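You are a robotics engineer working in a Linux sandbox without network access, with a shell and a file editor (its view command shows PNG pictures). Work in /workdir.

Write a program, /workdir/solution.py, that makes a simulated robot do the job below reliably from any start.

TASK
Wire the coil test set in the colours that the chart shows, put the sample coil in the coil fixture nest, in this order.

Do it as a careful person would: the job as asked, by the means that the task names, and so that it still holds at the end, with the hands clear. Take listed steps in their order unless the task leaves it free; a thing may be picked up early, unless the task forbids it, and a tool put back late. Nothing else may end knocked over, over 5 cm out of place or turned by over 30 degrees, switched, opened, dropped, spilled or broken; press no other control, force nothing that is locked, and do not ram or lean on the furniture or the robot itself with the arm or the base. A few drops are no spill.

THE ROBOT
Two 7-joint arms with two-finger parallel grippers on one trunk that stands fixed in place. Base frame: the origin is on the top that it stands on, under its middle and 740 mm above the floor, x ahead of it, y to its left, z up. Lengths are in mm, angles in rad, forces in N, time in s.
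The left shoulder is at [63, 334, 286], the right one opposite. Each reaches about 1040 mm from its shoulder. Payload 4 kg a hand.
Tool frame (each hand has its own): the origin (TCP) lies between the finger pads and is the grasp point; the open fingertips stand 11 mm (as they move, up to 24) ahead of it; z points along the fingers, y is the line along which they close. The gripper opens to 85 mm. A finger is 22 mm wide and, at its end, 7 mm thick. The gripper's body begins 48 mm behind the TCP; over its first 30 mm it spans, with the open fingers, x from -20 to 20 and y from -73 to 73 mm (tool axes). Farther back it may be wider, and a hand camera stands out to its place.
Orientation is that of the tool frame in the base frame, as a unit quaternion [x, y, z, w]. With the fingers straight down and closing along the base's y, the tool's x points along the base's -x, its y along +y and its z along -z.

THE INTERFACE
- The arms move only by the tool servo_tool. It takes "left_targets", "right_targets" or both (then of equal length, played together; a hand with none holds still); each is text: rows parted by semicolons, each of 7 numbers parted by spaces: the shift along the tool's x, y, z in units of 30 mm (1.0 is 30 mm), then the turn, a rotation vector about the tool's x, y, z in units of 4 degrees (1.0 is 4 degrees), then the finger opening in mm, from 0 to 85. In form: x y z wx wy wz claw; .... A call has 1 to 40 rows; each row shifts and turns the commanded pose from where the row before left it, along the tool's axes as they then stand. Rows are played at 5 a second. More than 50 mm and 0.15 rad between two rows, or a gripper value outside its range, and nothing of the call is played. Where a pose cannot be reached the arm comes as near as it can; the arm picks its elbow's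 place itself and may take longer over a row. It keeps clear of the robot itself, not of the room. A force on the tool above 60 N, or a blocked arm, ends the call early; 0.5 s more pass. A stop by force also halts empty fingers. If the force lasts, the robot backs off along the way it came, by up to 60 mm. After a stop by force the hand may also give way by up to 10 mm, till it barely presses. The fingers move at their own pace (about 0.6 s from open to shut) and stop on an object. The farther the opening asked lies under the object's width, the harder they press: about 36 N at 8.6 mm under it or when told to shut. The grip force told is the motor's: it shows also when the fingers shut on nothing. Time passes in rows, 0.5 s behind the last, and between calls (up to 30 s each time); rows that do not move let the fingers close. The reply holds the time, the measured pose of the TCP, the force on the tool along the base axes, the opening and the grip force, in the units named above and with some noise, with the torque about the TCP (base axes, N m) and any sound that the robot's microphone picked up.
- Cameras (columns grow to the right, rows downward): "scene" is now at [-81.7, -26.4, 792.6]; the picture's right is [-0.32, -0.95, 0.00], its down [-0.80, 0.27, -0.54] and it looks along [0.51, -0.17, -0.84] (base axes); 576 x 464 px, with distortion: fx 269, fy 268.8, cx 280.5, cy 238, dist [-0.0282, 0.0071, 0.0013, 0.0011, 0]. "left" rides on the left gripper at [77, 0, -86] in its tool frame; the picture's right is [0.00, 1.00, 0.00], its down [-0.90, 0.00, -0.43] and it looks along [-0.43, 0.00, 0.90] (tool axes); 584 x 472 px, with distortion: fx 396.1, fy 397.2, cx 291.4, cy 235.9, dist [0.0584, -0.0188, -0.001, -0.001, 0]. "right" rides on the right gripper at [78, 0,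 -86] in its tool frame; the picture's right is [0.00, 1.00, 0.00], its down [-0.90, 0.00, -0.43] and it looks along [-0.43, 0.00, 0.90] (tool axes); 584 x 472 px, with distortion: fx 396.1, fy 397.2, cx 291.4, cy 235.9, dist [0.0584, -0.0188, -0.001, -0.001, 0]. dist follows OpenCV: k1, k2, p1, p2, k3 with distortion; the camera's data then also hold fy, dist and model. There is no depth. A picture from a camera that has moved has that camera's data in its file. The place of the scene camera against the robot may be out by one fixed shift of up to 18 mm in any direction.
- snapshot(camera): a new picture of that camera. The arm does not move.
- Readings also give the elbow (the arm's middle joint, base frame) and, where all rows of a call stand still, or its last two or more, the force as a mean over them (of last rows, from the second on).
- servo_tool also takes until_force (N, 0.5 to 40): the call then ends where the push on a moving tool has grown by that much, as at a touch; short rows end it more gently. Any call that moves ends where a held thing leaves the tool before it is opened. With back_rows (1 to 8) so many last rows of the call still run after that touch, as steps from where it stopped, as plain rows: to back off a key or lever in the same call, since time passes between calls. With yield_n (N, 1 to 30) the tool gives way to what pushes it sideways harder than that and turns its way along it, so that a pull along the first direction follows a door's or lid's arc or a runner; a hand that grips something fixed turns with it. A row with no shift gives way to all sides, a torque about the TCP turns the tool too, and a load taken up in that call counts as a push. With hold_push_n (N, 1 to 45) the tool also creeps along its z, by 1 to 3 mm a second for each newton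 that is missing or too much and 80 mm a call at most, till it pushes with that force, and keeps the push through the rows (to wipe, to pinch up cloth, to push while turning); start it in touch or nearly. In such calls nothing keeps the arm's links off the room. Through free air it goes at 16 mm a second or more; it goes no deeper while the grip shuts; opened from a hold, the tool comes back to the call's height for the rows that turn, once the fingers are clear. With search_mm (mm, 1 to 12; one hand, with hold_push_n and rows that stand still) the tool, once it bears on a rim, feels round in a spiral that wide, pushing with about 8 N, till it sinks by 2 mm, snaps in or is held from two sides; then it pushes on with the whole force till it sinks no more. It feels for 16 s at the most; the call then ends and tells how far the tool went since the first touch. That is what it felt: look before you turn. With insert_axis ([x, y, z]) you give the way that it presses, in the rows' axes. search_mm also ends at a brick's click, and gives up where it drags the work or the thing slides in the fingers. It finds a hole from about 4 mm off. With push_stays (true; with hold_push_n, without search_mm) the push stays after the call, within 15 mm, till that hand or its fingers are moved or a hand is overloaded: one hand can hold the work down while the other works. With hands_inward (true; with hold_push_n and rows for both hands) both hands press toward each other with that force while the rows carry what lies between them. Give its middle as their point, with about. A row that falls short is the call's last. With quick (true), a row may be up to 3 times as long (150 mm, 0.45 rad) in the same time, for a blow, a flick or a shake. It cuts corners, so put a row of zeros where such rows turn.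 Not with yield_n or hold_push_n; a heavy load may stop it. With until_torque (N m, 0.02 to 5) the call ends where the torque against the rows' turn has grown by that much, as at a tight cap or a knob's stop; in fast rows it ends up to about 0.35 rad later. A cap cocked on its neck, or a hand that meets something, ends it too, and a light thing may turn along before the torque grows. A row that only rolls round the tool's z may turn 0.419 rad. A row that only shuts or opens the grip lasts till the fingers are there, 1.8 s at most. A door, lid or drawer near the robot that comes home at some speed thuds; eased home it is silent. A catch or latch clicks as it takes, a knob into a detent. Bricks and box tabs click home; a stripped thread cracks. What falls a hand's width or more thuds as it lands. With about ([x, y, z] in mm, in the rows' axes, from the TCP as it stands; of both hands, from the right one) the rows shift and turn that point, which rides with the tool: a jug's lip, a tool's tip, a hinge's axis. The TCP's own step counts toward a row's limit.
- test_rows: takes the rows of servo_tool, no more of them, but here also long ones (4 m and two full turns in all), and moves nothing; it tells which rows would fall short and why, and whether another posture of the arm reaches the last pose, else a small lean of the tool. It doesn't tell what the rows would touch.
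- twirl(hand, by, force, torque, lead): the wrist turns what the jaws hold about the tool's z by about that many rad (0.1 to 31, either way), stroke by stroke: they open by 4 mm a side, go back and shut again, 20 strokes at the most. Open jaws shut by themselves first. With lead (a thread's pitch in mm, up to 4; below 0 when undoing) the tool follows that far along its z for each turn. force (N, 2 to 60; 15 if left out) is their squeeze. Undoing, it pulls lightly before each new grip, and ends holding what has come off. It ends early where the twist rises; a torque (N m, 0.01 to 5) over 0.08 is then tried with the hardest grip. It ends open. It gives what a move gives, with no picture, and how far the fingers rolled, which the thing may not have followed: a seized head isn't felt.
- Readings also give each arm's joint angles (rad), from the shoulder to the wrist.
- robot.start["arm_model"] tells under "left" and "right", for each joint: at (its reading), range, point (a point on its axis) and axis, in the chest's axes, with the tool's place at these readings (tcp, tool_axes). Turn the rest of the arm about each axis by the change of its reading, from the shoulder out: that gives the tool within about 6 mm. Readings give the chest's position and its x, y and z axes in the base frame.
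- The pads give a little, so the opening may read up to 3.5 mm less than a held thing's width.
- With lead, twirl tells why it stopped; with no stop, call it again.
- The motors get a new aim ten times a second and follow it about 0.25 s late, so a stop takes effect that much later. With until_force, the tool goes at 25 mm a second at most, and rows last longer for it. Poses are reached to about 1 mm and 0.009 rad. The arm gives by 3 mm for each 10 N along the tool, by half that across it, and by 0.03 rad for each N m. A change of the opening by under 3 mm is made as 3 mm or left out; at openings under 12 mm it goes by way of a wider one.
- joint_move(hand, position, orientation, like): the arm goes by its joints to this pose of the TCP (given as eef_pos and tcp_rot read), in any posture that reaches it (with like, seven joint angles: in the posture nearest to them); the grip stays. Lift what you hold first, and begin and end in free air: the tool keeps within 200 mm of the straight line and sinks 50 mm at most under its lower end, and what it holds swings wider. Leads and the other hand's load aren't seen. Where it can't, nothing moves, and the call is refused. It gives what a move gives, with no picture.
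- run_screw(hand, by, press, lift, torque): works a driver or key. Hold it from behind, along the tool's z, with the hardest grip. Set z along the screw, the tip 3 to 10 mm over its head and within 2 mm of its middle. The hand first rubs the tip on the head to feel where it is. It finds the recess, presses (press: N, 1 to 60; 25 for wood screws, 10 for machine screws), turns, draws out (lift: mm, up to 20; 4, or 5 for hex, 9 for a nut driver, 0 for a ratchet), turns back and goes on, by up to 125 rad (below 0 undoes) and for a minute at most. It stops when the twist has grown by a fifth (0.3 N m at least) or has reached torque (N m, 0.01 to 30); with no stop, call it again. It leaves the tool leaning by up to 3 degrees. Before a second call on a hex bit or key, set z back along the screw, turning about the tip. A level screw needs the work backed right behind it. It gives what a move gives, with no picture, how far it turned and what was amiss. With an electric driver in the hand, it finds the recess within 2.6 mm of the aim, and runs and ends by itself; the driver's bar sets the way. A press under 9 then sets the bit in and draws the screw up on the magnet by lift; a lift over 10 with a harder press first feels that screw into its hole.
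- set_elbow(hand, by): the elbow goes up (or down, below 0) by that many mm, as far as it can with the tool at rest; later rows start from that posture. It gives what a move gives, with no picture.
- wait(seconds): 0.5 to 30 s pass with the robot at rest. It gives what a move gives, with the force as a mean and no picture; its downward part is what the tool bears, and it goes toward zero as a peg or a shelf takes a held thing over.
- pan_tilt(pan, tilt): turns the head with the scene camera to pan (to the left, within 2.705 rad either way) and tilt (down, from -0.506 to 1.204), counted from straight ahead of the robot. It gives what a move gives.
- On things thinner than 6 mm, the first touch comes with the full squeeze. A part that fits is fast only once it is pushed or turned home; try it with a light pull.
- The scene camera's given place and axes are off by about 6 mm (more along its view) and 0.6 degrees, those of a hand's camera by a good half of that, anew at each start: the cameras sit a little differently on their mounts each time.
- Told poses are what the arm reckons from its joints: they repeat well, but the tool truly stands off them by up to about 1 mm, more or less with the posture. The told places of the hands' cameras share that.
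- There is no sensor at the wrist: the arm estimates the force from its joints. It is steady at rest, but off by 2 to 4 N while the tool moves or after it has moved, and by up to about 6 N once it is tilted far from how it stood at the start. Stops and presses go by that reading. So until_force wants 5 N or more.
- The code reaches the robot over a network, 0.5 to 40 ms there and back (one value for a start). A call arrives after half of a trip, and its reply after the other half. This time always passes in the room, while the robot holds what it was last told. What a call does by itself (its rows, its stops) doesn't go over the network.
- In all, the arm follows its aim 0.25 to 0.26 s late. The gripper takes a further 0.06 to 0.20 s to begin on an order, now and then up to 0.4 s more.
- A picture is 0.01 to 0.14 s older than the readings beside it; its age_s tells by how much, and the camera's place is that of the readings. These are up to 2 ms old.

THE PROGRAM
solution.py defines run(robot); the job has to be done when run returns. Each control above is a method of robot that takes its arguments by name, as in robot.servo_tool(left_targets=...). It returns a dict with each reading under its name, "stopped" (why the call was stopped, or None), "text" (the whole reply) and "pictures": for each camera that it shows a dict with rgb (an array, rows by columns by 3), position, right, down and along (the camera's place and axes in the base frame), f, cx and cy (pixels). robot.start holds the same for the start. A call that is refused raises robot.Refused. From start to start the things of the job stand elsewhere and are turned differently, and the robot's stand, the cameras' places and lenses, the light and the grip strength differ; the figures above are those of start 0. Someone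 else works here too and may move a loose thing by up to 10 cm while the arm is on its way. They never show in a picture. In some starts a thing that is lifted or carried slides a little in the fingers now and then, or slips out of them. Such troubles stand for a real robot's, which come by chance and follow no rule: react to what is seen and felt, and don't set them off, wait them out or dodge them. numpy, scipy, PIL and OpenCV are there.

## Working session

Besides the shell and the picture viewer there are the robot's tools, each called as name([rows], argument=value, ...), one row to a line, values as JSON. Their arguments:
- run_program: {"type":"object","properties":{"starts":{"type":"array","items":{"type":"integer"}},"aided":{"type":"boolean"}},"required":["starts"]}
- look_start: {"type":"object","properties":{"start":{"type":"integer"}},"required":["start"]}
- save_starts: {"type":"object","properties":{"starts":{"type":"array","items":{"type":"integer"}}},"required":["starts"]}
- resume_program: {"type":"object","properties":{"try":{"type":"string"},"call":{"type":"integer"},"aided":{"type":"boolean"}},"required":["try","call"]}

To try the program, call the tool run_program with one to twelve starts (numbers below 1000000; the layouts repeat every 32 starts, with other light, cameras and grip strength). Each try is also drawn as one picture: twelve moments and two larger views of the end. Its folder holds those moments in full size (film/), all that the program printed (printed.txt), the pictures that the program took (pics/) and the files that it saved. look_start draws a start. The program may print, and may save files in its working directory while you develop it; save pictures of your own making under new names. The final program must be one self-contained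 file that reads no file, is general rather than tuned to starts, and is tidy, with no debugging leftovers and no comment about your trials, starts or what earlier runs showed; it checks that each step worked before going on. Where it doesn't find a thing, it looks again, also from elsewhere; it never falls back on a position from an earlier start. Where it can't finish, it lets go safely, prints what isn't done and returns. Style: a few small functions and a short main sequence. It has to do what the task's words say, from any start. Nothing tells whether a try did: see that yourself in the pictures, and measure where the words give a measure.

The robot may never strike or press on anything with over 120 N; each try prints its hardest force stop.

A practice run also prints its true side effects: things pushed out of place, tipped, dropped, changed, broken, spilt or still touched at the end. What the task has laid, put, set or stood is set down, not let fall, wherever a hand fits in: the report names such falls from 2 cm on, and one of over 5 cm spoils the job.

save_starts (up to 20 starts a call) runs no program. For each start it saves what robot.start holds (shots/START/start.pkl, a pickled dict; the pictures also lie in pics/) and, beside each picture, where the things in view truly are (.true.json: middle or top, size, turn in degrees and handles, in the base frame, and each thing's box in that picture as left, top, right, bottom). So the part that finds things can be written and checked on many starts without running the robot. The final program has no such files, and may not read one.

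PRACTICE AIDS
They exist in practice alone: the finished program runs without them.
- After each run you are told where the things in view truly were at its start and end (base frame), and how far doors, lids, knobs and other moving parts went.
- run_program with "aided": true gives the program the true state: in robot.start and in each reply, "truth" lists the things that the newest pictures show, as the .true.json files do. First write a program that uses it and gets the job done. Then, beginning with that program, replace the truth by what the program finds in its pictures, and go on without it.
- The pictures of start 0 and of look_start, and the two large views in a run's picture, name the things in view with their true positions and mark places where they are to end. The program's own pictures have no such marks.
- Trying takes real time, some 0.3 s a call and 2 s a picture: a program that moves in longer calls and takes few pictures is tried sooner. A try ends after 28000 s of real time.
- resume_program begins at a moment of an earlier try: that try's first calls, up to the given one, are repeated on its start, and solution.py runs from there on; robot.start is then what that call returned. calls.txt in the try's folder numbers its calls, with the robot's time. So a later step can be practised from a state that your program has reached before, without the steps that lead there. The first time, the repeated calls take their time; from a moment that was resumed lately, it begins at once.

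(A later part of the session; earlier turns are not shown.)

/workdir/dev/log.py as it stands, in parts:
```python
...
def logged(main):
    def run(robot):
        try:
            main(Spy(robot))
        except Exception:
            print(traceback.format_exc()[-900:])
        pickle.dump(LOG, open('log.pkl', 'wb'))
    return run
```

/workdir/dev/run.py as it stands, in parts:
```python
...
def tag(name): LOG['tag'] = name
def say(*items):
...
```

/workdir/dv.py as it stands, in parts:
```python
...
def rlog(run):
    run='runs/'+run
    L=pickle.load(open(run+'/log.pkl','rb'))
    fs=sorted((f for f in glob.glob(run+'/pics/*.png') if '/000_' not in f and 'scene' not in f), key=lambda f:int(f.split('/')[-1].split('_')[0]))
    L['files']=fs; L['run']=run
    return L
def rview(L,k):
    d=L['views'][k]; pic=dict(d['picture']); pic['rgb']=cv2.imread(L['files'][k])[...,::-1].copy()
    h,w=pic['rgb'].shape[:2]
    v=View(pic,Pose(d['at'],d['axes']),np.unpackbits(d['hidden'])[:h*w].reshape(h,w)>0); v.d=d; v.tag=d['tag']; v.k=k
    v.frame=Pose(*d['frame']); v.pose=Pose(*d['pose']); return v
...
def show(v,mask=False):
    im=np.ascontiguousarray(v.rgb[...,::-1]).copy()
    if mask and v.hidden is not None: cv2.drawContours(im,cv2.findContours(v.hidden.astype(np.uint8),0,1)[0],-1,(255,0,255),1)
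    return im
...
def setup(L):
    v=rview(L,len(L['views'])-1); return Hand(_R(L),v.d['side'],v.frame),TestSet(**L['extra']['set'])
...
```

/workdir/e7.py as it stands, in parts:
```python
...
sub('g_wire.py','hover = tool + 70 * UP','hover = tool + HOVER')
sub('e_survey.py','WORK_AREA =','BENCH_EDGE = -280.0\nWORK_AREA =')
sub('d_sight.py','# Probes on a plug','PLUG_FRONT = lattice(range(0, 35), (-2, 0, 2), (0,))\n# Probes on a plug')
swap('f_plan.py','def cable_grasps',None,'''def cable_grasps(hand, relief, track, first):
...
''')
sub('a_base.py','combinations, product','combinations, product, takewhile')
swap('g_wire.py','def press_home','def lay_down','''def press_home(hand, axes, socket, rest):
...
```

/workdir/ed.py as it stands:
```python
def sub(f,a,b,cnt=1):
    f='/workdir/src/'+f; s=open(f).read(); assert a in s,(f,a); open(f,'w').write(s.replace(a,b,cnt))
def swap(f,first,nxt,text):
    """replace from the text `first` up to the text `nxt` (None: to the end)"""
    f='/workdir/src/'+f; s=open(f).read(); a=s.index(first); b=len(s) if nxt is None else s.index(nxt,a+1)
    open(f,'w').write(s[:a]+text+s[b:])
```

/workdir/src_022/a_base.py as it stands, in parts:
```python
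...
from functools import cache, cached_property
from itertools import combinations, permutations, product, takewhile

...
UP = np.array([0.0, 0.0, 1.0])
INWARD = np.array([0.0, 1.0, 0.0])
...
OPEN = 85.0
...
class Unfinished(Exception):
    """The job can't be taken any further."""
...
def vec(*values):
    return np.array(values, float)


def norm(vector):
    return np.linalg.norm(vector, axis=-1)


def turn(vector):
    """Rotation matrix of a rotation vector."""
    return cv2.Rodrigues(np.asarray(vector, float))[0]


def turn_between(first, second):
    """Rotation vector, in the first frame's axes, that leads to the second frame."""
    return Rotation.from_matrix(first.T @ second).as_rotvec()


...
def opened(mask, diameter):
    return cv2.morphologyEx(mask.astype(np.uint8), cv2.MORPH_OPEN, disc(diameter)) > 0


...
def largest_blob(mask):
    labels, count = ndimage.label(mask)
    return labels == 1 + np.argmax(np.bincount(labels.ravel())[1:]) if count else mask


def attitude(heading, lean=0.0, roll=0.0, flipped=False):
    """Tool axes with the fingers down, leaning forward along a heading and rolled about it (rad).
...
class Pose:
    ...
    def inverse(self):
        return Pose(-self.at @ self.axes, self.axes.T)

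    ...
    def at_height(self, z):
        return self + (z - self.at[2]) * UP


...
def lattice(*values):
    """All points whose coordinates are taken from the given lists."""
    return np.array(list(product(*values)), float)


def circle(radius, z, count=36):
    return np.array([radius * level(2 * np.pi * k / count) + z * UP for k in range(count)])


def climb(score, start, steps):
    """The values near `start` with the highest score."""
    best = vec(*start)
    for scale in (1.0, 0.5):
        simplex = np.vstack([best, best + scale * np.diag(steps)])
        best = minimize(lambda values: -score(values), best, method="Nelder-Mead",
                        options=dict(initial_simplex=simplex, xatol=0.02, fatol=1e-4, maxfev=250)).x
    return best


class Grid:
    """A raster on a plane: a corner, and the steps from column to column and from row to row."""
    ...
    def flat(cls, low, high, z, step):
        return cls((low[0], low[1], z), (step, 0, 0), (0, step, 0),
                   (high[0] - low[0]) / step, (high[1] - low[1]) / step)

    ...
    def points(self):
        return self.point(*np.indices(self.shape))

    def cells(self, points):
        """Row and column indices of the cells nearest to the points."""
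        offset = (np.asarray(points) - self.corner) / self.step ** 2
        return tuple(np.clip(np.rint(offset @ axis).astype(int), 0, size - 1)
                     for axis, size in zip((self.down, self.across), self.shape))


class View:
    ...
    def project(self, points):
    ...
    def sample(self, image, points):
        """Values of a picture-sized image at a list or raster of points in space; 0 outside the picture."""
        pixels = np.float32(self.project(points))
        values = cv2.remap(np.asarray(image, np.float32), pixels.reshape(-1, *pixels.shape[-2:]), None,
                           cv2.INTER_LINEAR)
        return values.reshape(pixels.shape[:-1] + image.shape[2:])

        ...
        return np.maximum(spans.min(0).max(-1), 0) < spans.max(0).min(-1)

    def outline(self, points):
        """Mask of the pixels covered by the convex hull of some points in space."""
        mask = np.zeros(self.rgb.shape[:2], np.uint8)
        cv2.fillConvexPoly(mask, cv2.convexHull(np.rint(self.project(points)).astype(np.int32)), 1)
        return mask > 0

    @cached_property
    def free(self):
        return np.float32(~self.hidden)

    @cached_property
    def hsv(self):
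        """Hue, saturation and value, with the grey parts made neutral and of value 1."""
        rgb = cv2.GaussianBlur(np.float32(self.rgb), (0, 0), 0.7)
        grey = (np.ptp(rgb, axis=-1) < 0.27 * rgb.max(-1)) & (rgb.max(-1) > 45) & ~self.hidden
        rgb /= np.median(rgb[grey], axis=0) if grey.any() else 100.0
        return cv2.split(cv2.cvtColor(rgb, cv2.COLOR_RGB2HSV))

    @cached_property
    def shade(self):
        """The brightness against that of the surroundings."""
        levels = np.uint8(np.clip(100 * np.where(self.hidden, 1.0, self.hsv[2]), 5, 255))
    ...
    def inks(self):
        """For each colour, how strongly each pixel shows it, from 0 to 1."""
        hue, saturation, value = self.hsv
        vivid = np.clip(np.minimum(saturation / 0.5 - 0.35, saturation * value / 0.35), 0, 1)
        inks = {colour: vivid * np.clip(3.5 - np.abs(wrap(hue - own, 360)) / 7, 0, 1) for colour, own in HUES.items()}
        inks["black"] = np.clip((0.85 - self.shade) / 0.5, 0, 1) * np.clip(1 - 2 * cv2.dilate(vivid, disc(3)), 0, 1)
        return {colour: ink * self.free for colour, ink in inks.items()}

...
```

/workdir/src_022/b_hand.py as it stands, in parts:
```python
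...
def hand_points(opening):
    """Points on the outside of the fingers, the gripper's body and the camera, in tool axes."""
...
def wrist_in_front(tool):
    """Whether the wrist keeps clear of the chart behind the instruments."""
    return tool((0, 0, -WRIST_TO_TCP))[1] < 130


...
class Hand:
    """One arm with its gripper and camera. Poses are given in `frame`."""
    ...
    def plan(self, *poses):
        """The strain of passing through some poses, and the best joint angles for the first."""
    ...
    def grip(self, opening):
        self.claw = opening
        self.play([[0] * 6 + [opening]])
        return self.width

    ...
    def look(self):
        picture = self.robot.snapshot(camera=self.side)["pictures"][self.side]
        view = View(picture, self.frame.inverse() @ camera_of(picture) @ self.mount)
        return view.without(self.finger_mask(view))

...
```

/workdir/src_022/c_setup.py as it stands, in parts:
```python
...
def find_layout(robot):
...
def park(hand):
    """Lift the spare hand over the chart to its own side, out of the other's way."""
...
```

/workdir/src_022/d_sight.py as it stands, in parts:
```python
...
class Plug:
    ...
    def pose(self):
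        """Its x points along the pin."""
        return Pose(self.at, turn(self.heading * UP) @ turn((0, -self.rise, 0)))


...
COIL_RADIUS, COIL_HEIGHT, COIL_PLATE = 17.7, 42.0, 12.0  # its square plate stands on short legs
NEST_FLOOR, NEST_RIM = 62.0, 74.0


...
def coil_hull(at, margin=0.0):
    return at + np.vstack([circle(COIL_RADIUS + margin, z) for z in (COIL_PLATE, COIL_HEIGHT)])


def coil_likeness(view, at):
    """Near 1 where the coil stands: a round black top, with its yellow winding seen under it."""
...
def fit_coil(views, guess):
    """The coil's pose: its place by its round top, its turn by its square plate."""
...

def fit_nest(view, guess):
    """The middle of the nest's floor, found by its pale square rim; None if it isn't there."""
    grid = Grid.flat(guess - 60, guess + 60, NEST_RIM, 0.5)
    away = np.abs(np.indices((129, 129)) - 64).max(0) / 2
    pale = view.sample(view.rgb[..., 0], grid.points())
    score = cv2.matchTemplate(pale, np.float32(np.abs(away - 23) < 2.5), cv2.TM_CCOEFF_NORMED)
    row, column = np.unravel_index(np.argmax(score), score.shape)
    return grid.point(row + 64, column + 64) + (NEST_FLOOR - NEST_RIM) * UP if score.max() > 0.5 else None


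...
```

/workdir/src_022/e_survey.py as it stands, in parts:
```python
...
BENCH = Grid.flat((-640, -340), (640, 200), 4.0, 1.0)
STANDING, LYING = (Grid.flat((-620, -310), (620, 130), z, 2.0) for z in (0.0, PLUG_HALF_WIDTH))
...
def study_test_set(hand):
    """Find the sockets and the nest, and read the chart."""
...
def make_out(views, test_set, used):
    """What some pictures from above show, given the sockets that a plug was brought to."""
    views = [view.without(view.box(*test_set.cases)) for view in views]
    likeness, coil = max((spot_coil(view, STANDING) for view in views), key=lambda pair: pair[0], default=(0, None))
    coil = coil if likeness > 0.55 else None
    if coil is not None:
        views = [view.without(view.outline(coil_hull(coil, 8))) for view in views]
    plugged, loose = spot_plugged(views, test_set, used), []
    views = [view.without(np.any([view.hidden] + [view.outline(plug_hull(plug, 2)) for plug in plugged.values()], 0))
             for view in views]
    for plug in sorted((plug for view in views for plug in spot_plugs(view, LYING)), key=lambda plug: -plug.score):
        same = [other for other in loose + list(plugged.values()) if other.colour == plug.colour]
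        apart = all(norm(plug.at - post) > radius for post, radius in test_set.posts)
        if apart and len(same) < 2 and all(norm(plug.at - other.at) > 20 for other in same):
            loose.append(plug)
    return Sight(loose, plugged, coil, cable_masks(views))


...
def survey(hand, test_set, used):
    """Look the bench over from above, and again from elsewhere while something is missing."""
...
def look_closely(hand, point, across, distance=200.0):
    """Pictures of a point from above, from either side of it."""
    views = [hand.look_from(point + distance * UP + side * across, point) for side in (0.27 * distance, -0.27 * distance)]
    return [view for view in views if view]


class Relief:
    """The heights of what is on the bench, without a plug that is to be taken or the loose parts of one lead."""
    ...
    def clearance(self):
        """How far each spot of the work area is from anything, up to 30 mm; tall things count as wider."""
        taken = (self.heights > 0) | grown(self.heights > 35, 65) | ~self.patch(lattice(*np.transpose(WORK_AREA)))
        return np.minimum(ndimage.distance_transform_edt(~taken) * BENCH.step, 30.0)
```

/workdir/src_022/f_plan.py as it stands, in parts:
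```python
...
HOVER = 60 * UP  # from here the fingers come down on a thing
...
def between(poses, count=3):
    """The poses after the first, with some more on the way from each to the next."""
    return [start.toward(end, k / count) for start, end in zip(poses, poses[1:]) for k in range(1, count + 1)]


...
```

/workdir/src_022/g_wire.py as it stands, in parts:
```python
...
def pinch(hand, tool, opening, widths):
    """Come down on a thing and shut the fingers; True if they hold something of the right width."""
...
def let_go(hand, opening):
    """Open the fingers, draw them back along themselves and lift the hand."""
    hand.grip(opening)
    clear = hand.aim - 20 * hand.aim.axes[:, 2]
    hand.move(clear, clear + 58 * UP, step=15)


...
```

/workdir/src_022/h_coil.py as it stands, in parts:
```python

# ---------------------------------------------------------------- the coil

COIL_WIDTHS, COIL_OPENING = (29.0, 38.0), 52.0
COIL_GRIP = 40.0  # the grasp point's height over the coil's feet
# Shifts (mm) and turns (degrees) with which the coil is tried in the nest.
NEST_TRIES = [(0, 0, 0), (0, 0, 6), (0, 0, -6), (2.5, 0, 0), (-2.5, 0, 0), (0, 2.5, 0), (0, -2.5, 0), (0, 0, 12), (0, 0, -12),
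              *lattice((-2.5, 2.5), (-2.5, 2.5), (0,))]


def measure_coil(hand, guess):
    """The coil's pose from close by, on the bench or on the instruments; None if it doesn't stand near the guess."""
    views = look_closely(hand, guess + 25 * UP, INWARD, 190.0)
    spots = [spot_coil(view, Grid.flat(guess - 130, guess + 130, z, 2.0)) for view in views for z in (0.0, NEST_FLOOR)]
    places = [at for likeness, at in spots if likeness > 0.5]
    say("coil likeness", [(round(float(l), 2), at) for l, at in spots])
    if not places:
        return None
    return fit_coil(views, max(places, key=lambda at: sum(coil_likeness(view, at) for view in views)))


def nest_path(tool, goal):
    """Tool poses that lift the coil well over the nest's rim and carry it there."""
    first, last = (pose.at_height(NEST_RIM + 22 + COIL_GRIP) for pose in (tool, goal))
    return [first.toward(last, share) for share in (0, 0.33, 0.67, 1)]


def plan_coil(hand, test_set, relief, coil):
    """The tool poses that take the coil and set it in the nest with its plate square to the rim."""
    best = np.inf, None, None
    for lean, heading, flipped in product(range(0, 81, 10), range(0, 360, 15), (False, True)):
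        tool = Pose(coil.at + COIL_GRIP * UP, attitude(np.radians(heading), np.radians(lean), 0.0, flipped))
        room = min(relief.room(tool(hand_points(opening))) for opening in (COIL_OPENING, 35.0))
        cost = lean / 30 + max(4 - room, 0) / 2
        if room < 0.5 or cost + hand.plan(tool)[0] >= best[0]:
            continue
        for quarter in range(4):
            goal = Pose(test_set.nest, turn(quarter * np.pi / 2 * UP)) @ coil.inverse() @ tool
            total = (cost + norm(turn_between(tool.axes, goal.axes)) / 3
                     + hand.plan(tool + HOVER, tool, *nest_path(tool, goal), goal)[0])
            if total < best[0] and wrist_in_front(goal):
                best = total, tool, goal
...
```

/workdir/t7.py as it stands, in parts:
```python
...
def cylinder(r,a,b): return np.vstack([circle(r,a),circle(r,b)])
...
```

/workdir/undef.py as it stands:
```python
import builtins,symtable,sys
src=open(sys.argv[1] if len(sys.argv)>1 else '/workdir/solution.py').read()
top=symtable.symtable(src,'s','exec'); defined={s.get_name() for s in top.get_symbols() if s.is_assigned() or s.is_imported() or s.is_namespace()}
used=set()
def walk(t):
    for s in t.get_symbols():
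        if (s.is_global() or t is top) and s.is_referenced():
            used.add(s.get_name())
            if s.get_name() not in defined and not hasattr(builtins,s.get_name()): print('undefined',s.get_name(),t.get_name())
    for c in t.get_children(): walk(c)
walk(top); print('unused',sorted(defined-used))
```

```bash
cd /workdir && cat ed.py && python3 - <<'EOF'
from ed import *
sub('a_base.py','''def climb(score''','''def cylinder(radius, low, high):
    return np.vstack([circle(radius, low), circle(radius, high)])


def climb(score''')
sub('a_base.py','''    @cached_property
    def uncovered(self):''','''    @cached_property
    def slopes(self):
        """The direction in which the picture grows brighter at each pixel; short where it is plain."""
        slopes = np.dstack(np.gradient(np.log(cv2.GaussianBlur(np.float32(self.rgb.max(-1)), (0, 0), 1.5) + 10)))
        return slopes / (norm(slopes)[..., None] + 0.03)

    @cached_property
    def uncovered(self):''')
sub('d_sight.py','''NEST_FLOOR, NEST_RIM = 62.0, 74.0
''','''COIL_MIDDLE = 25 * UP  # the middle of its winding
COIL_PARTS = (lattice((-15, 15), (-15, 15), (0, 7)), lattice((-18, 18), (-18, 18), (7, COIL_PLATE)),
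              cylinder(16, COIL_PLATE, 39), cylinder(COIL_RADIUS, 39, COIL_HEIGHT))  # legs, plate, winding, top
NEST_FLOOR, NEST_RIM = 62.0, 74.0
''')
sub('d_sight.py','''    return at + np.vstack([circle(COIL_RADIUS + margin, z) for z in (COIL_PLATE, COIL_HEIGHT)])''','''    return at + cylinder(COIL_RADIUS + margin, COIL_PLATE, COIL_HEIGHT)''')
sub('d_sight.py','''def fit_nest(view''','''def spot_winding(view, grid):
    """Where on a grid's plane a picture shows a patch of yellow as wide as the coil's side, or None."""
    yellow = view.sample(view.inks["yellow"], grid.points() + COIL_RADIUS * UP)
    patch = largest_blob(opened(yellow > 0.5, int(20 / grid.step)))
    return grid.points()[patch].mean(0) if patch.any() else None


def side_likeness(view, coil):
    """Up to 1 where a picture shows the coil from the side in this pose."""
    legs, plate, winding, top = (view.outline(coil(part)) & ~view.hidden for part in COIL_PARTS)
    eye = coil.inverse()(view.camera.at)[2]
    winding &= ~(top & (eye > COIL_HEIGHT)) & ~(plate & (eye < COIL_PLATE))
    parts = (("yellow", winding), ("black", (legs | plate | top) & ~winding))
    area = (42 * view.picture["f"] / norm(coil(COIL_MIDDLE) - view.camera.at)) ** 2
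    return sum(np.sum(2 * view.inks[colour][mask] - 1) for colour, mask in parts) / area


def fit_lying_coil(views, guesses):
    """The pose of the coil on its side near one of some places, or None."""
    def placed(values):
        return Pose(values[:3], turn(values[3] * UP) @ turn((0, values[4], 0))) @ Pose(-COIL_MIDDLE, np.eye(3))

    def score(values):
        return np.mean([side_likeness(view, placed(values)) for view in views])
    starts = [vec(*at + COIL_RADIUS * UP, heading, np.pi / 2) for at in guesses for heading in np.radians(range(0, 360, 15))]
    fits = [climb(score, start, (2, 2, 3, 0.15, 0.1)) for start in sorted(starts, key=score)[-4:]]
    return placed(max(fits, key=score)) if fits and max(map(score, fits)) > 0.3 else None


def fit_nest(view''')
sub('e_survey.py','''    coil = coil if likeness > 0.55 else None
''','''    if likeness < 0.55:
        coil = next((at for at in (spot_winding(view, STANDING) for view in views) if at is not None), None)
''')
open('src/h_coil.py','w').write('''

# ---------------------------------------------------------------- the coil

COIL_WIDTHS, COIL_OPENING = (29.0, 38.0), 52.0
COIL_GRIP = 40.0  # the grasp point's height over the coil's feet
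# Shifts (mm) and turns (degrees) with which the coil is tried in the nest.
NEST_TRIES = [(0, 0, 0), (0, 0, 6), (0, 0, -6), (2.5, 0, 0), (-2.5, 0, 0), (0, 2.5, 0), (0, -2.5, 0),
              (0, 0, 12), (0, 0, -12), *lattice((-2.5, 2.5), (-2.5, 2.5), (0,))]


def measure_coil(hand, guess):
    """The coil's pose from close by, on the bench or on the instruments; None if it isn't near the guess."""
    views = look_closely(hand, guess + COIL_MIDDLE, INWARD, 190.0)
    planes = [(view, Grid.flat(guess - 130, guess + 130, z, 2.0)) for view in views for z in (0.0, NEST_FLOOR)]
    places = [at for likeness, at in starmap(spot_coil, planes) if likeness > 0.5]
    if places:
        return fit_coil(views, max(places, key=lambda at: sum(coil_likeness(view, at) for view in views)))
    return fit_lying_coil(views, [at for at in starmap(spot_winding, planes) if at is not None])


def quarter_turns(pose, pivot):
    return [Pose(pivot, turn(quarter * np.pi / 2 * UP)) @ (pose - pivot) for quarter in range(4)]


def coil_path(tool, goal):
    """Tool poses that lift the coil well over the nest's rim and carry it to a goal."""
    first, last = (pose.at_height(NEST_RIM + 35 + COIL_GRIP) for pose in (tool, goal))
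    return [first, *between([first, last])]


def plan_coil_move(hand, relief, coil, targets):
    """The tool poses that take the coil by its top and set it down in one of some poses, or None."""
    def room(pose):
        return min(relief.room(pose(hand_points(opening))) for opening in (COIL_OPENING, 35.0))

    best = np.inf, None
    for lean, back, heading, flipped in product(range(0, 121, 10), (0, 9), range(0, 360, 15), (False, True)):
        axes = attitude(np.radians(heading), np.radians(lean), 0.0, flipped)
        held = Pose(COIL_GRIP * UP - back * axes[:, 2], axes)
        tool = coil @ held
        cost = lean / 30 + back / 3 + max(4 - room(tool), 0) / 2
        if cost >= best[0] or room(tool) < 0.5 or cost + hand.plan(tool)[0] >= best[0]:
            continue
        for goal in (target @ held for target in targets):
            total = (cost + norm(turn_between(tool.axes, goal.axes)) / 3
                     + hand.plan(tool + HOVER, tool, *coil_path(tool, goal), goal)[0])
            if total < best[0] and wrist_in_front(goal) and room(goal) > 0.5:
                best = total, (tool, goal)
    return best[1]


def plan_coil(hand, test_set, relief, coil):
    """A move of the coil into the nest, square to its rim; else to a free spot from where that can be done; or None."""
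    nest = quarter_turns(Pose(test_set.nest, np.eye(3)), test_set.nest)
    middle, free = coil(COIL_MIDDLE) * (1, 1, 0), relief.clearance()
    spots = sorted(lattice(range(-400, 401, 40), range(-240, -59, 40), (0,)),
                   key=lambda spot: abs(norm(spot - middle) - 100) - 20 * free[BENCH.cells(spot)])
    stops = (stop for spot in spots[:4] for stop in quarter_turns(coil + (spot - middle), spot))
    detours = (plan_coil_move(hand, relief, coil, [stop]) for stop in stops if plan_coil_move(hand, relief, stop, nest))
    return plan_coil_move(hand, relief, coil, nest) or next(filter(None, detours), None)


def has_slid(hand, first_view, coil):
    """Whether the held coil has moved in the fingers since a picture showed it in a pose."""
    outline = first_view.outline(coil(coil_hull(np.zeros(3), 1.0))) & ~first_view.hidden
    pattern = (first_view.slopes * outline[..., None])[30:-30, 30:-30]
    scores = cv2.matchTemplate(hand.look().slopes, pattern, cv2.TM_CCORR)
    say("slide", np.subtract(np.unravel_index(np.argmax(scores), scores.shape), 30))
    return norm(np.subtract(np.unravel_index(np.argmax(scores), scores.shape), 30)) > 7


def set_down(hand, tool):
    """Lower the held coil till it bears; True if that is no higher than planned."""
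    if hand.move(tool + 16 * UP, until_force=8):
        hand.aim = hand.pose
        hand.move(tool - 10 * UP, step=3, until_force=6)
    say("lowered", hand.pose.at - tool.at, hand)
    hand.move(hand.pose)
    return hand.pose.at[2] < tool.at[2] + 3


def carry_coil(hand, coil, tool, goal):
    """Take the held coil to a goal; where it slides in the fingers or won't go down, put it back."""
    way, first_view, feet = coil_path(tool, goal), hand.look(), (goal @ tool.inverse() @ coil).at
    for x, y, angle in NEST_TRIES if hand.move(*way, until_force=12) else ():
        if has_slid(hand, first_view, coil):
            break
        if set_down(hand, Pose(feet + (x, y, 0), turn(np.radians(angle) * UP)) @ (goal - feet)):
            return
        hand.move(hand.aim + 8 * UP)
    if hand.width > COIL_WIDTHS[0]:
        hand.move(hand.aim.at_height(way[0].at[2]), way[0], until_force=12)
        set_down(hand, tool)


def place_coil(hand, test_set, sight):
    """Put the coil in the nest, and see that it stands there."""
    tag("coil")
    guess = sight.coil
    for _ in range(10):
        coil = None if guess is None else measure_coil(hand, guess)
        say("coil", coil and (coil.at, coil.axes[:, 0] * 100, coil.axes[:, 2] * 100), test_set.nest)
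        if coil is None:
            sight = survey(hand, test_set, sight.plugged)
            guess = test_set.nest if sight.coil is None else sight.coil
            continue
        if norm(coil(COIL_MIDDLE) - COIL_MIDDLE - test_set.nest) < 4 and coil.axes[2, 2] > 0.99:
            return
        move = plan_coil(hand, test_set, Relief(test_set, replace(sight, coil=None)), coil)
        say("move", move and [(pose.at, pose.axes[:, 2] * 100) for pose in move])
        if move is None:
            break
        if pinch(hand, move[0], COIL_OPENING, COIL_WIDTHS):
            tag("coil held")
            carry_coil(hand, coil, *move)
            guess = hand.aim.at * (1, 1, 0) + NEST_FLOOR * (hand.aim.at[1] > 0) * UP
            let_go(hand, COIL_OPENING)
        hand.grip(OPEN)
        tag("coil placed")
    raise Unfinished("the coil isn't in its nest")
''')
sub('a_base.py','permutations, product, takewhile','permutations, product, starmap, takewhile')
EOF
./build.sh dev/log.py dev/run.py; python3 undef.py; cat > t8.py <<'EOF'
from dv import *
L=rlog('022_start126')
hand,ts=setup(L)
vs=[rview(L,k) for k in (82,83)]
guess=vec(284,-165,0)
planes = [(view, Grid.flat(guess - 130, guess + 130, z, 2.0)) for view in vs for z in (0.0, NEST_FLOOR)]
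g=[at for at in starmap(spot_winding, planes) if at is not None]; print(g)
t0=time.time(); coil=fit_lying_coil(vs,g); print(time.time()-t0, coil.at, coil.axes*100, [side_likeness(v,coil) for v in vs])
print('true',vs[0].frame.inverse()(vec(138,303,18)), coil((0,0,21)))
flip=coil@Pose(2*COIL_MIDDLE,turn((np.pi,0,0))); print('flipped',[side_likeness(v,flip) for v in vs])
ims=[]
for v in vs:
    im=cv2.resize(np.uint8(np.clip(show(v)*1.6,0,255)),None,fx=4,fy=4,interpolation=cv2.INTER_CUBIC)
    for P,c in zip(COIL_PARTS,[(255,0,0),(0,255,0),(0,0,255),(255,255,0)]):
        cv2.polylines(im,[cv2.convexHull(np.int32(np.rint(v.project(coil(P))*4+1.5)))],True,c,1)
    c=np.maximum(np.int32(v.project(coil((0,0,22)))*4),300); ims.append(im[c[1]-300:c[1]+300,c[0]-300:c[0]+300])
cv2.imwrite('v/a.png',np.hstack(ims))
sv=[rview(L,k) for k in range(84,87)]
s=make_out(sv,ts,range(10)); print(s.coil,len(s.plugged),s.loose)
t0=time.time(); mv=plan_coil(hand,ts,Relief(ts,replace(s,coil=None)),coil); print(time.time()-t0,mv and [(p.at,p.axes[:,2]*100) for p in mv])
EOF
python3 t8.py
```

```text
def sub(f,a,b,cnt=1):
    f='/workdir/src/'+f; s=open(f).read(); assert a in s,(f,a); open(f,'w').write(s.replace(a,b,cnt))
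def swap(f,first,nxt,text):
    """replace from the text `first` up to the text `nxt` (None: to the end)"""
    f='/workdir/src/'+f; s=open(f).read(); a=s.index(first); b=len(s) if nxt is None else s.index(nxt,a+1)
    open(f,'w').write(s[:a]+text+s[b:])
unused []
[array([ 332.8, -206.2,    0. ]), array([ 330.2, -204.9,    0. ])]
1.9504811763763428 [ 303.8 -194.1   11.4] [[   1.9   40.2   91.6]
 [  -0.8   91.6  -40.2]
 [-100.     0.     2.1]] [np.float64(0.8411715272420898), np.float64(0.7386432386964822)]
true [ 320.8 -202.2   18. ] [ 323.1 -202.5   11.9]
flipped [np.float64(0.44107669852598586), np.float64(0.6365725646530552)]
[ 328.  -203.3    0. ] 10 []
2.7654919624328613 None
```

View /workdir/v/a.png

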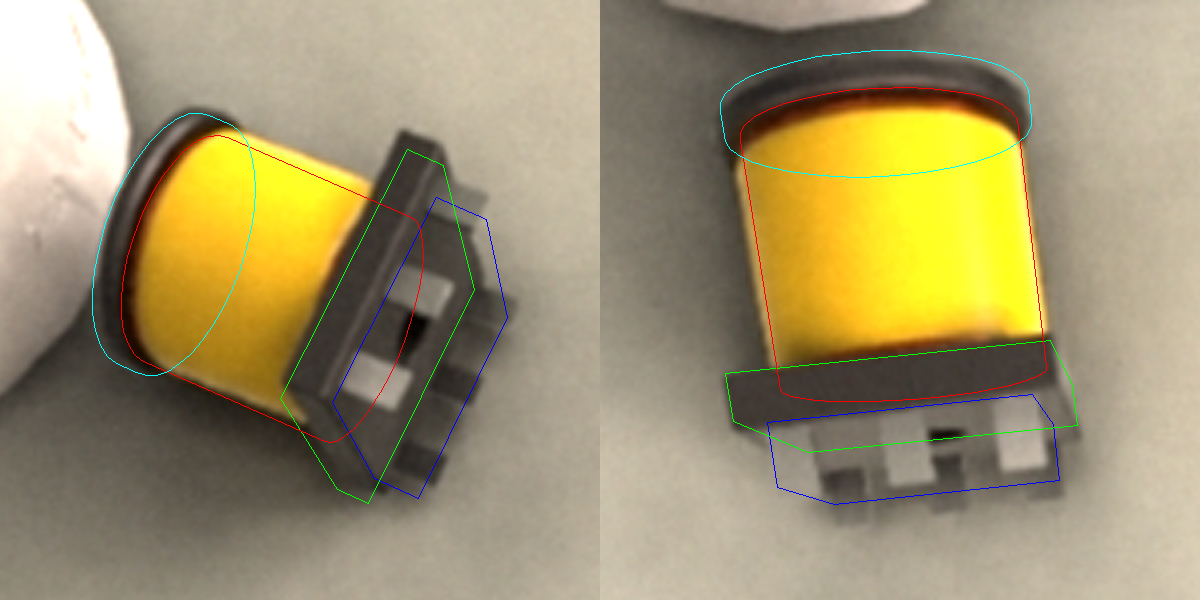

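```bash
cd /workdir && python3 - <<'EOF'
from ed import *
swap('d_sight.py','def fit_lying_coil','def fit_nest','''def fit_lying_coil(views, guesses):
    """The pose of the coil on its side near one of some places, or None."""
    def placed(z, x, y, heading, tilt):
        return Pose(vec(x, y, z + 18), turn(heading * UP) @ turn((0, tilt, 0))) @ Pose(-COIL_MIDDLE, np.eye(3))

    def score(coil):
        return np.mean([side_likeness(view, coil) for view in views])

    def refined(z, *start):
        return placed(z, *climb(lambda values: score(placed(z, *values)), start, (2, 2, 0.15, 0.1)))
    starts = [(z, x, y, heading, np.pi / 2) for x, y, z in guesses for heading in np.radians(range(0, 360, 15))]
    best = max(starmap(refined, sorted(starts, key=lambda start: score(placed(*start)))[-4:]), key=score, default=None)
    return best if best and score(best) > 0.3 else None


''')
sub('d_sight.py','cylinder(16, COIL_PLATE, 39), cylinder(COIL_RADIUS, 39, COIL_HEIGHT)','cylinder(16.5, COIL_PLATE, 37.5), cylinder(COIL_RADIUS, 39, COIL_HEIGHT)')
sub('h_coil.py','''    for lean, back, heading, flipped in product(range(0, 121, 10), (0, 9), range(0, 360, 15), (False, True)):
        axes = attitude(np.radians(heading), np.radians(lean), 0.0, flipped)
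        held = Pose(COIL_GRIP * UP - back * axes[:, 2], axes)
''','''    for lean, back, heading, flipped in product(range(0, 161, 10), (0, 9), range(0, 360, 15), (False, True)):
        axes = attitude(np.radians(heading), np.radians(lean), 0.0, flipped)
        held = Pose((COIL_GRIP if lean < 90 else COIL_PLATE) * UP - back * axes[:, 2], axes)
''')
sub('h_coil.py','take the coil by its top and set','take the coil by its top or its plate and set')
EOF
./build.sh dev/log.py dev/run.py; cat >> t8.py <<'EOF'
print(ts.posts)
R=Relief(ts,replace(s,coil=None))
for lean, back, heading, flipped in product(range(0, 161, 10), (9,), range(0, 360, 15), (False, True)):
    axes = attitude(np.radians(heading), np.radians(lean), 0.0, flipped)
    tool = coil@Pose((COIL_GRIP if lean < 90 else COIL_PLATE) * UP - back * axes[:, 2], axes)
    r=min(R.room(tool(hand_points(o))) for o in (52.,35.))
    if r>-3: print(lean,heading,flipped,round(r,1),hand.plan(tool)[0],hand.plan(tool+HOVER,tool)[0],hand.plan(tool+HOVER,tool,tool.at_height(149))[0])
EOF
python3 t8.py
```

```text
[array([ 332.8, -206.2,    0. ]), array([ 330.2, -204.9,    0. ])]
1.615569829940796 [ 302.2 -193.8   17.3] [[   2.7   36.9   92.9]
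 [  -1.1   92.9  -36.9]
 [-100.     0.     2.9]] [np.float64(0.7794186240687552), np.float64(0.6659123905184633)]
true [ 320.8 -202.2   18. ] [ 321.8 -201.6   17.9]
flipped [np.float64(0.3836593213573192), np.float64(0.5418077623288747)]
[ 328.  -203.3    0. ] 10 []
0.8950462341308594 [(array([ 306. , -195.4,   21.9]), array([ 81.8, -32.5, -47.5])), (array([ 272.3, -139.4,   21.9]), array([ 32.5,  81.8, -47.5]))]
[(array([ 399. , -228.8,    0. ]), 52.0), (array([457.6, 101.4,   0. ]), 70.0)]
100 0 False 1.6 inf inf inf
120 0 False -0.1 inf inf inf
130 0 False -0.2 0.3126405365338982 0.3131864370906551 0.3131864370906551
130 0 True -0.2 0.44430830204127825 inf inf
140 0 True 0.3 0.2780132332489573 0.30173223110122316 0.30173223110122316
150 0 True 1.3 0.2741556778080377 0.2755474928593678 0.2825533625258566
160 0 True 2.8 0.38158787225805235 0.38158787225805235 0.38158787225805235
```

```bash
cd /workdir && python3 - <<'EOF'
from ed import *
sub('h_coil.py','(0, 9), range(0, 360, 15)','(0, 11), range(0, 360, 15)')
open('dev/coil.py','w').write('''

def run(robot):
    frame = find_layout(robot)
    hand, spare = (Hand(robot, side, frame) for side in ("right", "left")[::1 if frame.axes[0, 0] > 0 else -1])
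    park(spare)
    test_set = study_test_set(hand)
    say("set", test_set)
    tag("survey")
    sight = survey(hand, test_set, ())
    coil = measure_coil(hand, sight.coil)
    rng = np.random.default_rng(int(abs(coil.at[0]) * 1000))
    relief = Relief(test_set, replace(sight, coil=None))
    for _ in range(30):
        spot = coil.at + (*rng.uniform(-30, 30, 2), 18)
        lying = Pose(spot, turn(rng.uniform(0, 7) * UP) @ turn((0, np.pi / 2, 0))) @ Pose(-COIL_MIDDLE, np.eye(3))
        move = plan_coil_move(hand, relief, coil, [lying @ Pose(np.zeros(3), turn(q * np.pi / 2 * UP)) for q in range(4)])
        if move and relief.room(spot + circle(30, -18)) == 0:
            break
    say("topple", lying.at, lying.axes[:, 2] * 100)
    if pinch(hand, move[0], COIL_OPENING, COIL_WIDTHS):
        carry_coil(hand, coil, *move)
        let_go(hand, COIL_OPENING)
    tag("survey")
    sight = survey(hand, test_set, ())
    say("survey", sight)
    try:
        place_coil(hand, test_set, sight)
        print("coil in nest")
    except Unfinished as reason:
        print(reason)
''')
EOF
./build.sh dev/coil.py dev/log.py dev/run.py; python3 undef.py
```

```text
unused []
```

run_program(starts=[0,1,2,3,4,5], aided=true)

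```text
start 0: the program ran to its end; ended at 166 s after 84 calls; force stops 0; side effects: none; picture: runs/023_start0/film.png
truly, at the start (base frame, mm): red lead middle [581.0, -318.0, 2.0]; red plug middle [314.0, -314.0, 7.0], turned 89.0 degrees; red plug middle [848.0, -322.0, 7.0], turned -91.0 degrees; black lead middle [455.0, -301.0, 2.0]; black plug middle [188.0, -305.0, 7.0], turned 91.0 degrees; black plug middle [722.0, -296.0, 7.0], turned -89.0 degrees; yellow lead middle [565.0, -213.0, 3.0]; yellow plug middle [298.0, -209.0, 7.0], turned 90.0 degrees; yellow plug middle [830.0, -236.0, 7.0], turned -98.0 degrees; green lead middle [345.0, -173.0, 3.0]; green plug middle [89.0, -120.0, 7.0], turned 93.0 degrees; green plug middle [603.0, -225.0, 7.0], turned -91.0 degrees; blue lead middle [490.0, -179.0, 2.0]; blue plug middle [224.0, -156.0, 7.0], turned 86.0 degrees; blue plug middle [756.0, -201.0, 7.0], turned -95.0 degrees; sample coil middle [898.0, -132.0, 21.0], turned 22.0 degrees
truly, at the end (base frame, mm): red lead middle [581.0, -318.0, 2.0]; red plug middle [314.0, -314.0, 7.0], turned 89.0 degrees; black lead middle [455.0, -301.0, 2.0]; black plug middle [188.0, -305.0, 7.0], turned 91.0 degrees; black plug middle [722.0, -296.0, 7.0], turned -89.0 degrees; yellow lead middle [565.0, -213.0, 3.0]; yellow plug middle [298.0, -209.0, 7.0], turned 90.0 degrees; yellow plug middle [830.0, -236.0, 7.0], turned -98.0 degrees; green lead middle [345.0, -173.0, 3.0]; green plug middle [89.0, -120.0, 7.0], turned 93.0 degrees; green plug middle [603.0, -225.0, 7.0], turned -91.0 degrees; blue lead middle [490.0, -179.0, 2.0]; blue plug middle [224.0, -156.0, 7.0], turned 86.0 degrees; blue plug middle [756.0,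 -201.0, 7.0], turned -95.0 degrees; sample coil middle [530.0, -45.0, 83.0], turned 0.0 degrees; coil fixture nest top [530.0, -45.0, 62.0], turned 0.0 degrees
coil in nest

start 1: the program ran to its end; ended at 224 s after 100 calls; force stops 0; side effects: none; picture: runs/023_start1/film.png
truly, at the start (base frame, mm): red lead middle [666.0, 255.0, 2.0]; red plug middle [926.0, 194.0, 7.0], turned -102.0 degrees; red plug middle [409.0, 324.0, 7.0], turned 77.0 degrees; black lead middle [526.0, 326.0, 2.0]; black plug middle [792.0, 302.0, 7.0], turned -95.0 degrees; black plug middle [260.0, 349.0, 7.0], turned 85.0 degrees; yellow lead middle [606.0, 253.0, 3.0]; yellow plug middle [868.0, 277.0, 7.0], turned -98.0 degrees; yellow plug middle [343.0, 244.0, 7.0], turned 82.0 degrees; green lead middle [474.0, 180.0, 2.0]; green plug middle [738.0, 145.0, 7.0], turned -93.0 degrees; green plug middle [209.0, 211.0, 7.0], turned 83.0 degrees; blue lead middle [547.0, 162.0, 3.0]; blue plug middle [806.0, 194.0, 7.0], turned -101.0 degrees; blue plug middle [287.0, 133.0, 7.0], turned 84.0 degrees; sample coil middle [175.0, 266.0, 21.0], turned -158.0 degrees
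truly, at the end (base frame, mm): red lead middle [666.0, 255.0, 2.0]; red plug middle [926.0, 194.0, 7.0], turned -102.0 degrees; red plug middle [409.0, 324.0, 7.0], turned 77.0 degrees; black lead middle [526.0, 326.0, 2.0]; black plug middle [260.0, 349.0, 7.0], turned 85.0 degrees; yellow lead middle [606.0, 253.0, 3.0]; yellow plug middle [343.0, 244.0, 7.0], turned 82.0 degrees; green lead middle [474.0, 180.0, 2.0]; green plug middle [738.0, 145.0, 7.0], turned -93.0 degrees; green plug middle [209.0, 211.0, 7.0], turned 83.0 degrees; blue lead middle [547.0, 162.0, 3.0]; blue plug middle [287.0, 133.0, 7.0], turned 84.0 degrees; sample coil middle [469.0, 45.0, 83.0], turned -91.0 degrees; coil fixture nest top [470.0, 45.0, 62.0], turned 180.0 degrees; wiring chart middle [549.0, -215.0, 203.0], turned 179.0 degrees
coil in nest

start 2: the program ran to its end; ended at 93 s after 50 calls; force stops 0; side effects: none; picture: runs/023_start2/film.png
truly, at the start (base frame, mm): red lead middle [495.0, -336.0, 2.0]; red plug middle [229.0, -353.0, 7.0], turned 94.0 degrees; red plug middle [762.0, -320.0, 7.0], turned -87.0 degrees; black lead middle [548.0, -186.0, 3.0]; black plug middle [282.0, -199.0, 7.0], turned 91.0 degrees; black plug middle [814.0, -167.0, 7.0], turned -87.0 degrees; yellow lead middle [545.0, -257.0, 2.0]; yellow plug middle [278.0, -268.0, 7.0], turned 92.0 degrees; yellow plug middle [812.0, -247.0, 7.0], turned -88.0 degrees; green lead middle [514.0, -128.0, 2.0]; green plug middle [248.0, -122.0, 7.0], turned 89.0 degrees; green plug middle [781.0, -134.0, 7.0], turned -91.0 degrees; blue lead middle [428.0, -187.0, 4.0]; blue plug middle [161.0, -192.0, 7.0], turned 91.0 degrees; blue plug middle [692.0,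 -206.0, 7.0], turned -103.0 degrees; sample coil middle [1000.0, -73.0, 21.0], turned 154.0 degrees
truly, at the end (base frame, mm): red lead middle [495.0, -336.0, 2.0]; red plug middle [229.0, -353.0, 7.0], turned 94.0 degrees; red plug middle [762.0, -320.0, 7.0], turned -87.0 degrees; black lead middle [548.0, -186.0, 3.0]; black plug middle [282.0, -199.0, 7.0], turned 91.0 degrees; black plug middle [814.0, -167.0, 7.0], turned -87.0 degrees; yellow lead middle [545.0, -257.0, 2.0]; yellow plug middle [278.0, -268.0, 7.0], turned 92.0 degrees; green lead middle [514.0, -128.0, 2.0]; green plug middle [248.0, -122.0, 7.0], turned 89.0 degrees; green plug middle [781.0, -134.0, 7.0], turned -91.0 degrees; blue lead middle [428.0, -187.0, 4.0]; blue plug middle [161.0, -192.0, 7.0], turned 91.0 degrees; blue plug middle [692.0, -206.0, 7.0], turned -103.0 degrees; sample coil middle [1000.0, -73.0, 21.0], turned 154.0 degrees; coil fixture nest top [530.0, -45.0, 62.0], turned 0.0 degrees
Traceback (most recent call last):
  File "solution.py", line 1859, in run
    main(Spy(robot))
    ~~~~^^^^^^^^^^^^
  File "solution.py", line 1815, in run
    if pinch(hand, move[0], COIL_OPENING, COIL_WIDTHS):
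                   ~~~~^^^
TypeError: 'NoneType' object is not subscriptable

start 3: the program ran to its end; ended at 294 s after 138 calls; force stops 0; side effects: none; picture: runs/023_start3/film.png
truly, at the start (base frame, mm): red lead middle [482.0, -332.0, 2.0]; red plug middle [215.0, -342.0, 7.0], turned 92.0 degrees; red plug middle [749.0, -322.0, 7.0], turned -88.0 degrees; black lead middle [469.0, -291.0, 2.0]; black plug middle [202.0, -301.0, 7.0], turned 92.0 degrees; black plug middle [735.0, -282.0, 7.0], turned -88.0 degrees; yellow lead middle [434.0, -250.0, 2.0]; yellow plug middle [167.0, -250.0, 7.0], turned 90.0 degrees; yellow plug middle [701.0, -250.0, 7.0], turned -90.0 degrees; green lead middle [584.0, -171.0, 2.0]; green plug middle [322.0, -222.0, 7.0], turned 101.0 degrees; green plug middle [846.0, -119.0, 7.0], turned -79.0 degrees; blue lead middle [424.0, -164.0, 3.0]; blue plug middle [157.0, -163.0, 7.0], turned 90.0 degrees; blue plug middle [691.0, -173.0, 7.0], turned -96.0 degrees; sample coil middle [930.0, -184.0, 21.0], turned 61.0 degrees
truly, at the end (base frame, mm): red lead middle [482.0, -332.0, 2.0]; red plug middle [215.0, -342.0, 7.0], turned 92.0 degrees; red plug middle [749.0, -322.0, 7.0], turned -88.0 degrees; black lead middle [469.0, -291.0, 2.0]; black plug middle [202.0, -301.0, 7.0], turned 92.0 degrees; black plug middle [735.0, -282.0, 7.0], turned -88.0 degrees; yellow lead middle [434.0, -250.0, 2.0]; yellow plug middle [167.0, -250.0, 7.0], turned 90.0 degrees; yellow plug middle [701.0, -250.0, 7.0], turned -90.0 degrees; green lead middle [584.0, -171.0, 2.0]; green plug middle [322.0, -222.0, 7.0], turned 101.0 degrees; green plug middle [846.0, -119.0, 7.0], turned -79.0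 degrees; blue lead middle [424.0, -164.0, 3.0]; blue plug middle [157.0, -163.0, 7.0], turned 90.0 degrees; blue plug middle [691.0, -173.0, 7.0], turned -96.0 degrees; sample coil middle [529.0, -46.0, 85.0], turned -90.0 degrees
coil in nest

start 4: the program ran to its end; ended at 92 s after 50 calls; force stops 0; side effects: none; picture: runs/023_start4/film.png
truly, at the start (base frame, mm): red lead middle [645.0, 296.0, 2.0]; red plug middle [912.0, 284.0, 7.0], turned -93.0 degrees; red plug middle [379.0, 308.0, 7.0], turned 87.0 degrees; black lead middle [415.0, 161.0, 3.0]; black plug middle [678.0, 124.0, 7.0], turned -95.0 degrees; black plug middle [152.0, 166.0, 7.0], turned 97.0 degrees; yellow lead middle [603.0, 146.0, 3.0]; yellow plug middle [870.0, 158.0, 7.0], turned -88.0 degrees; yellow plug middle [337.0, 127.0, 7.0], turned 94.0 degrees; green lead middle [541.0, 243.0, 2.0]; green plug middle [275.0, 230.0, 7.0], turned 93.0 degrees; blue lead middle [433.0, 150.0, 2.0]; blue plug middle [699.0, 168.0, 7.0], turned -86.0 degrees; blue plug middle [168.0, 128.0, 7.0], turned 94.0 degrees; sample coil middle [98.0, -4.0, 21.0], turned -117.0 degrees; coil fixture nest top [470.0, 45.0, 62.0], turned 180.0 degrees
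truly, at the end (base frame, mm): red lead middle [645.0, 296.0, 2.0]; red plug middle [379.0, 308.0, 7.0], turned 87.0 degrees; black lead middle [415.0, 161.0, 3.0]; black plug middle [152.0, 166.0, 7.0], turned 97.0 degrees; yellow lead middle [603.0, 146.0, 3.0]; yellow plug middle [337.0, 127.0, 7.0], turned 94.0 degrees; green lead middle [541.0, 243.0, 2.0]; green plug middle [275.0, 230.0, 7.0], turned 93.0 degrees; blue lead middle [433.0, 150.0, 2.0]; blue plug middle [168.0, 128.0, 7.0], turned 94.0 degrees; sample coil middle [98.0, -4.0, 21.0], turned -117.0 degrees; wiring chart middle [514.0, -210.0, 203.0], turned -179.0 degrees
Traceback (most recent call last):
  File "solution.py", line 1859, in run
    main(Spy(robot))
    ~~~~^^^^^^^^^^^^
  File "solution.py", line 1815, in run
    if pinch(hand, move[0], COIL_OPENING, COIL_WIDTHS):
                   ~~~~^^^
TypeError: 'NoneType' object is not subscriptable

start 5: the program ran to its end; ended at 191 s after 89 calls; force stops 0; side effects: none; picture: runs/023_start5/film.png
truly, at the start (base frame, mm): red lead middle [511.0, -350.0, 2.0]; red plug middle [244.0, -345.0, 7.0], turned 89.0 degrees; red plug middle [778.0, -354.0, 7.0], turned -91.0 degrees; black lead middle [571.0, -303.0, 2.0]; black plug middle [304.0, -294.0, 7.0], turned 88.0 degrees; black plug middle [837.0, -311.0, 7.0], turned -92.0 degrees; yellow lead middle [562.0, -230.0, 2.0]; yellow plug middle [295.0, -231.0, 7.0], turned 90.0 degrees; yellow plug middle [829.0, -228.0, 7.0], turned -89.0 degrees; green lead middle [436.0, -219.0, 2.0]; green plug middle [169.0, -219.0, 7.0], turned 90.0 degrees; green plug middle [703.0, -219.0, 7.0], turned -90.0 degrees; blue lead middle [439.0, -183.0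, 2.0]; blue plug middle [172.0, -184.0, 7.0], turned 90.0 degrees; blue plug middle [706.0, -182.0, 7.0], turned -90.0 degrees; sample coil middle [844.0, -181.0, 21.0], turned -171.0 degrees
truly, at the end (base frame, mm): red lead middle [511.0, -350.0, 2.0]; red plug middle [244.0, -345.0, 7.0], turned 89.0 degrees; red plug middle [778.0, -354.0, 7.0], turned -91.0 degrees; black lead middle [571.0, -303.0, 2.0]; black plug middle [304.0, -294.0, 7.0], turned 88.0 degrees; black plug middle [837.0, -311.0, 7.0], turned -92.0 degrees; yellow lead middle [562.0, -230.0, 2.0]; yellow plug middle [295.0, -231.0, 7.0], turned 90.0 degrees; green lead middle [436.0, -219.0, 2.0]; green plug middle [169.0, -219.0, 7.0], turned 90.0 degrees; green plug middle [703.0, -219.0, 7.0], turned -90.0 degrees; blue lead middle [439.0, -183.0, 2.0]; blue plug middle [172.0, -184.0, 7.0], turned 90.0 degrees; blue plug middle [706.0, -182.0, 7.0], turned -90.0 degrees; sample coil middle [530.0, -44.0, 83.0], turned -91.0 degrees; coil fixture nest top [530.0, -45.0, 62.0], turned 0.0 degrees
coil in nest
```

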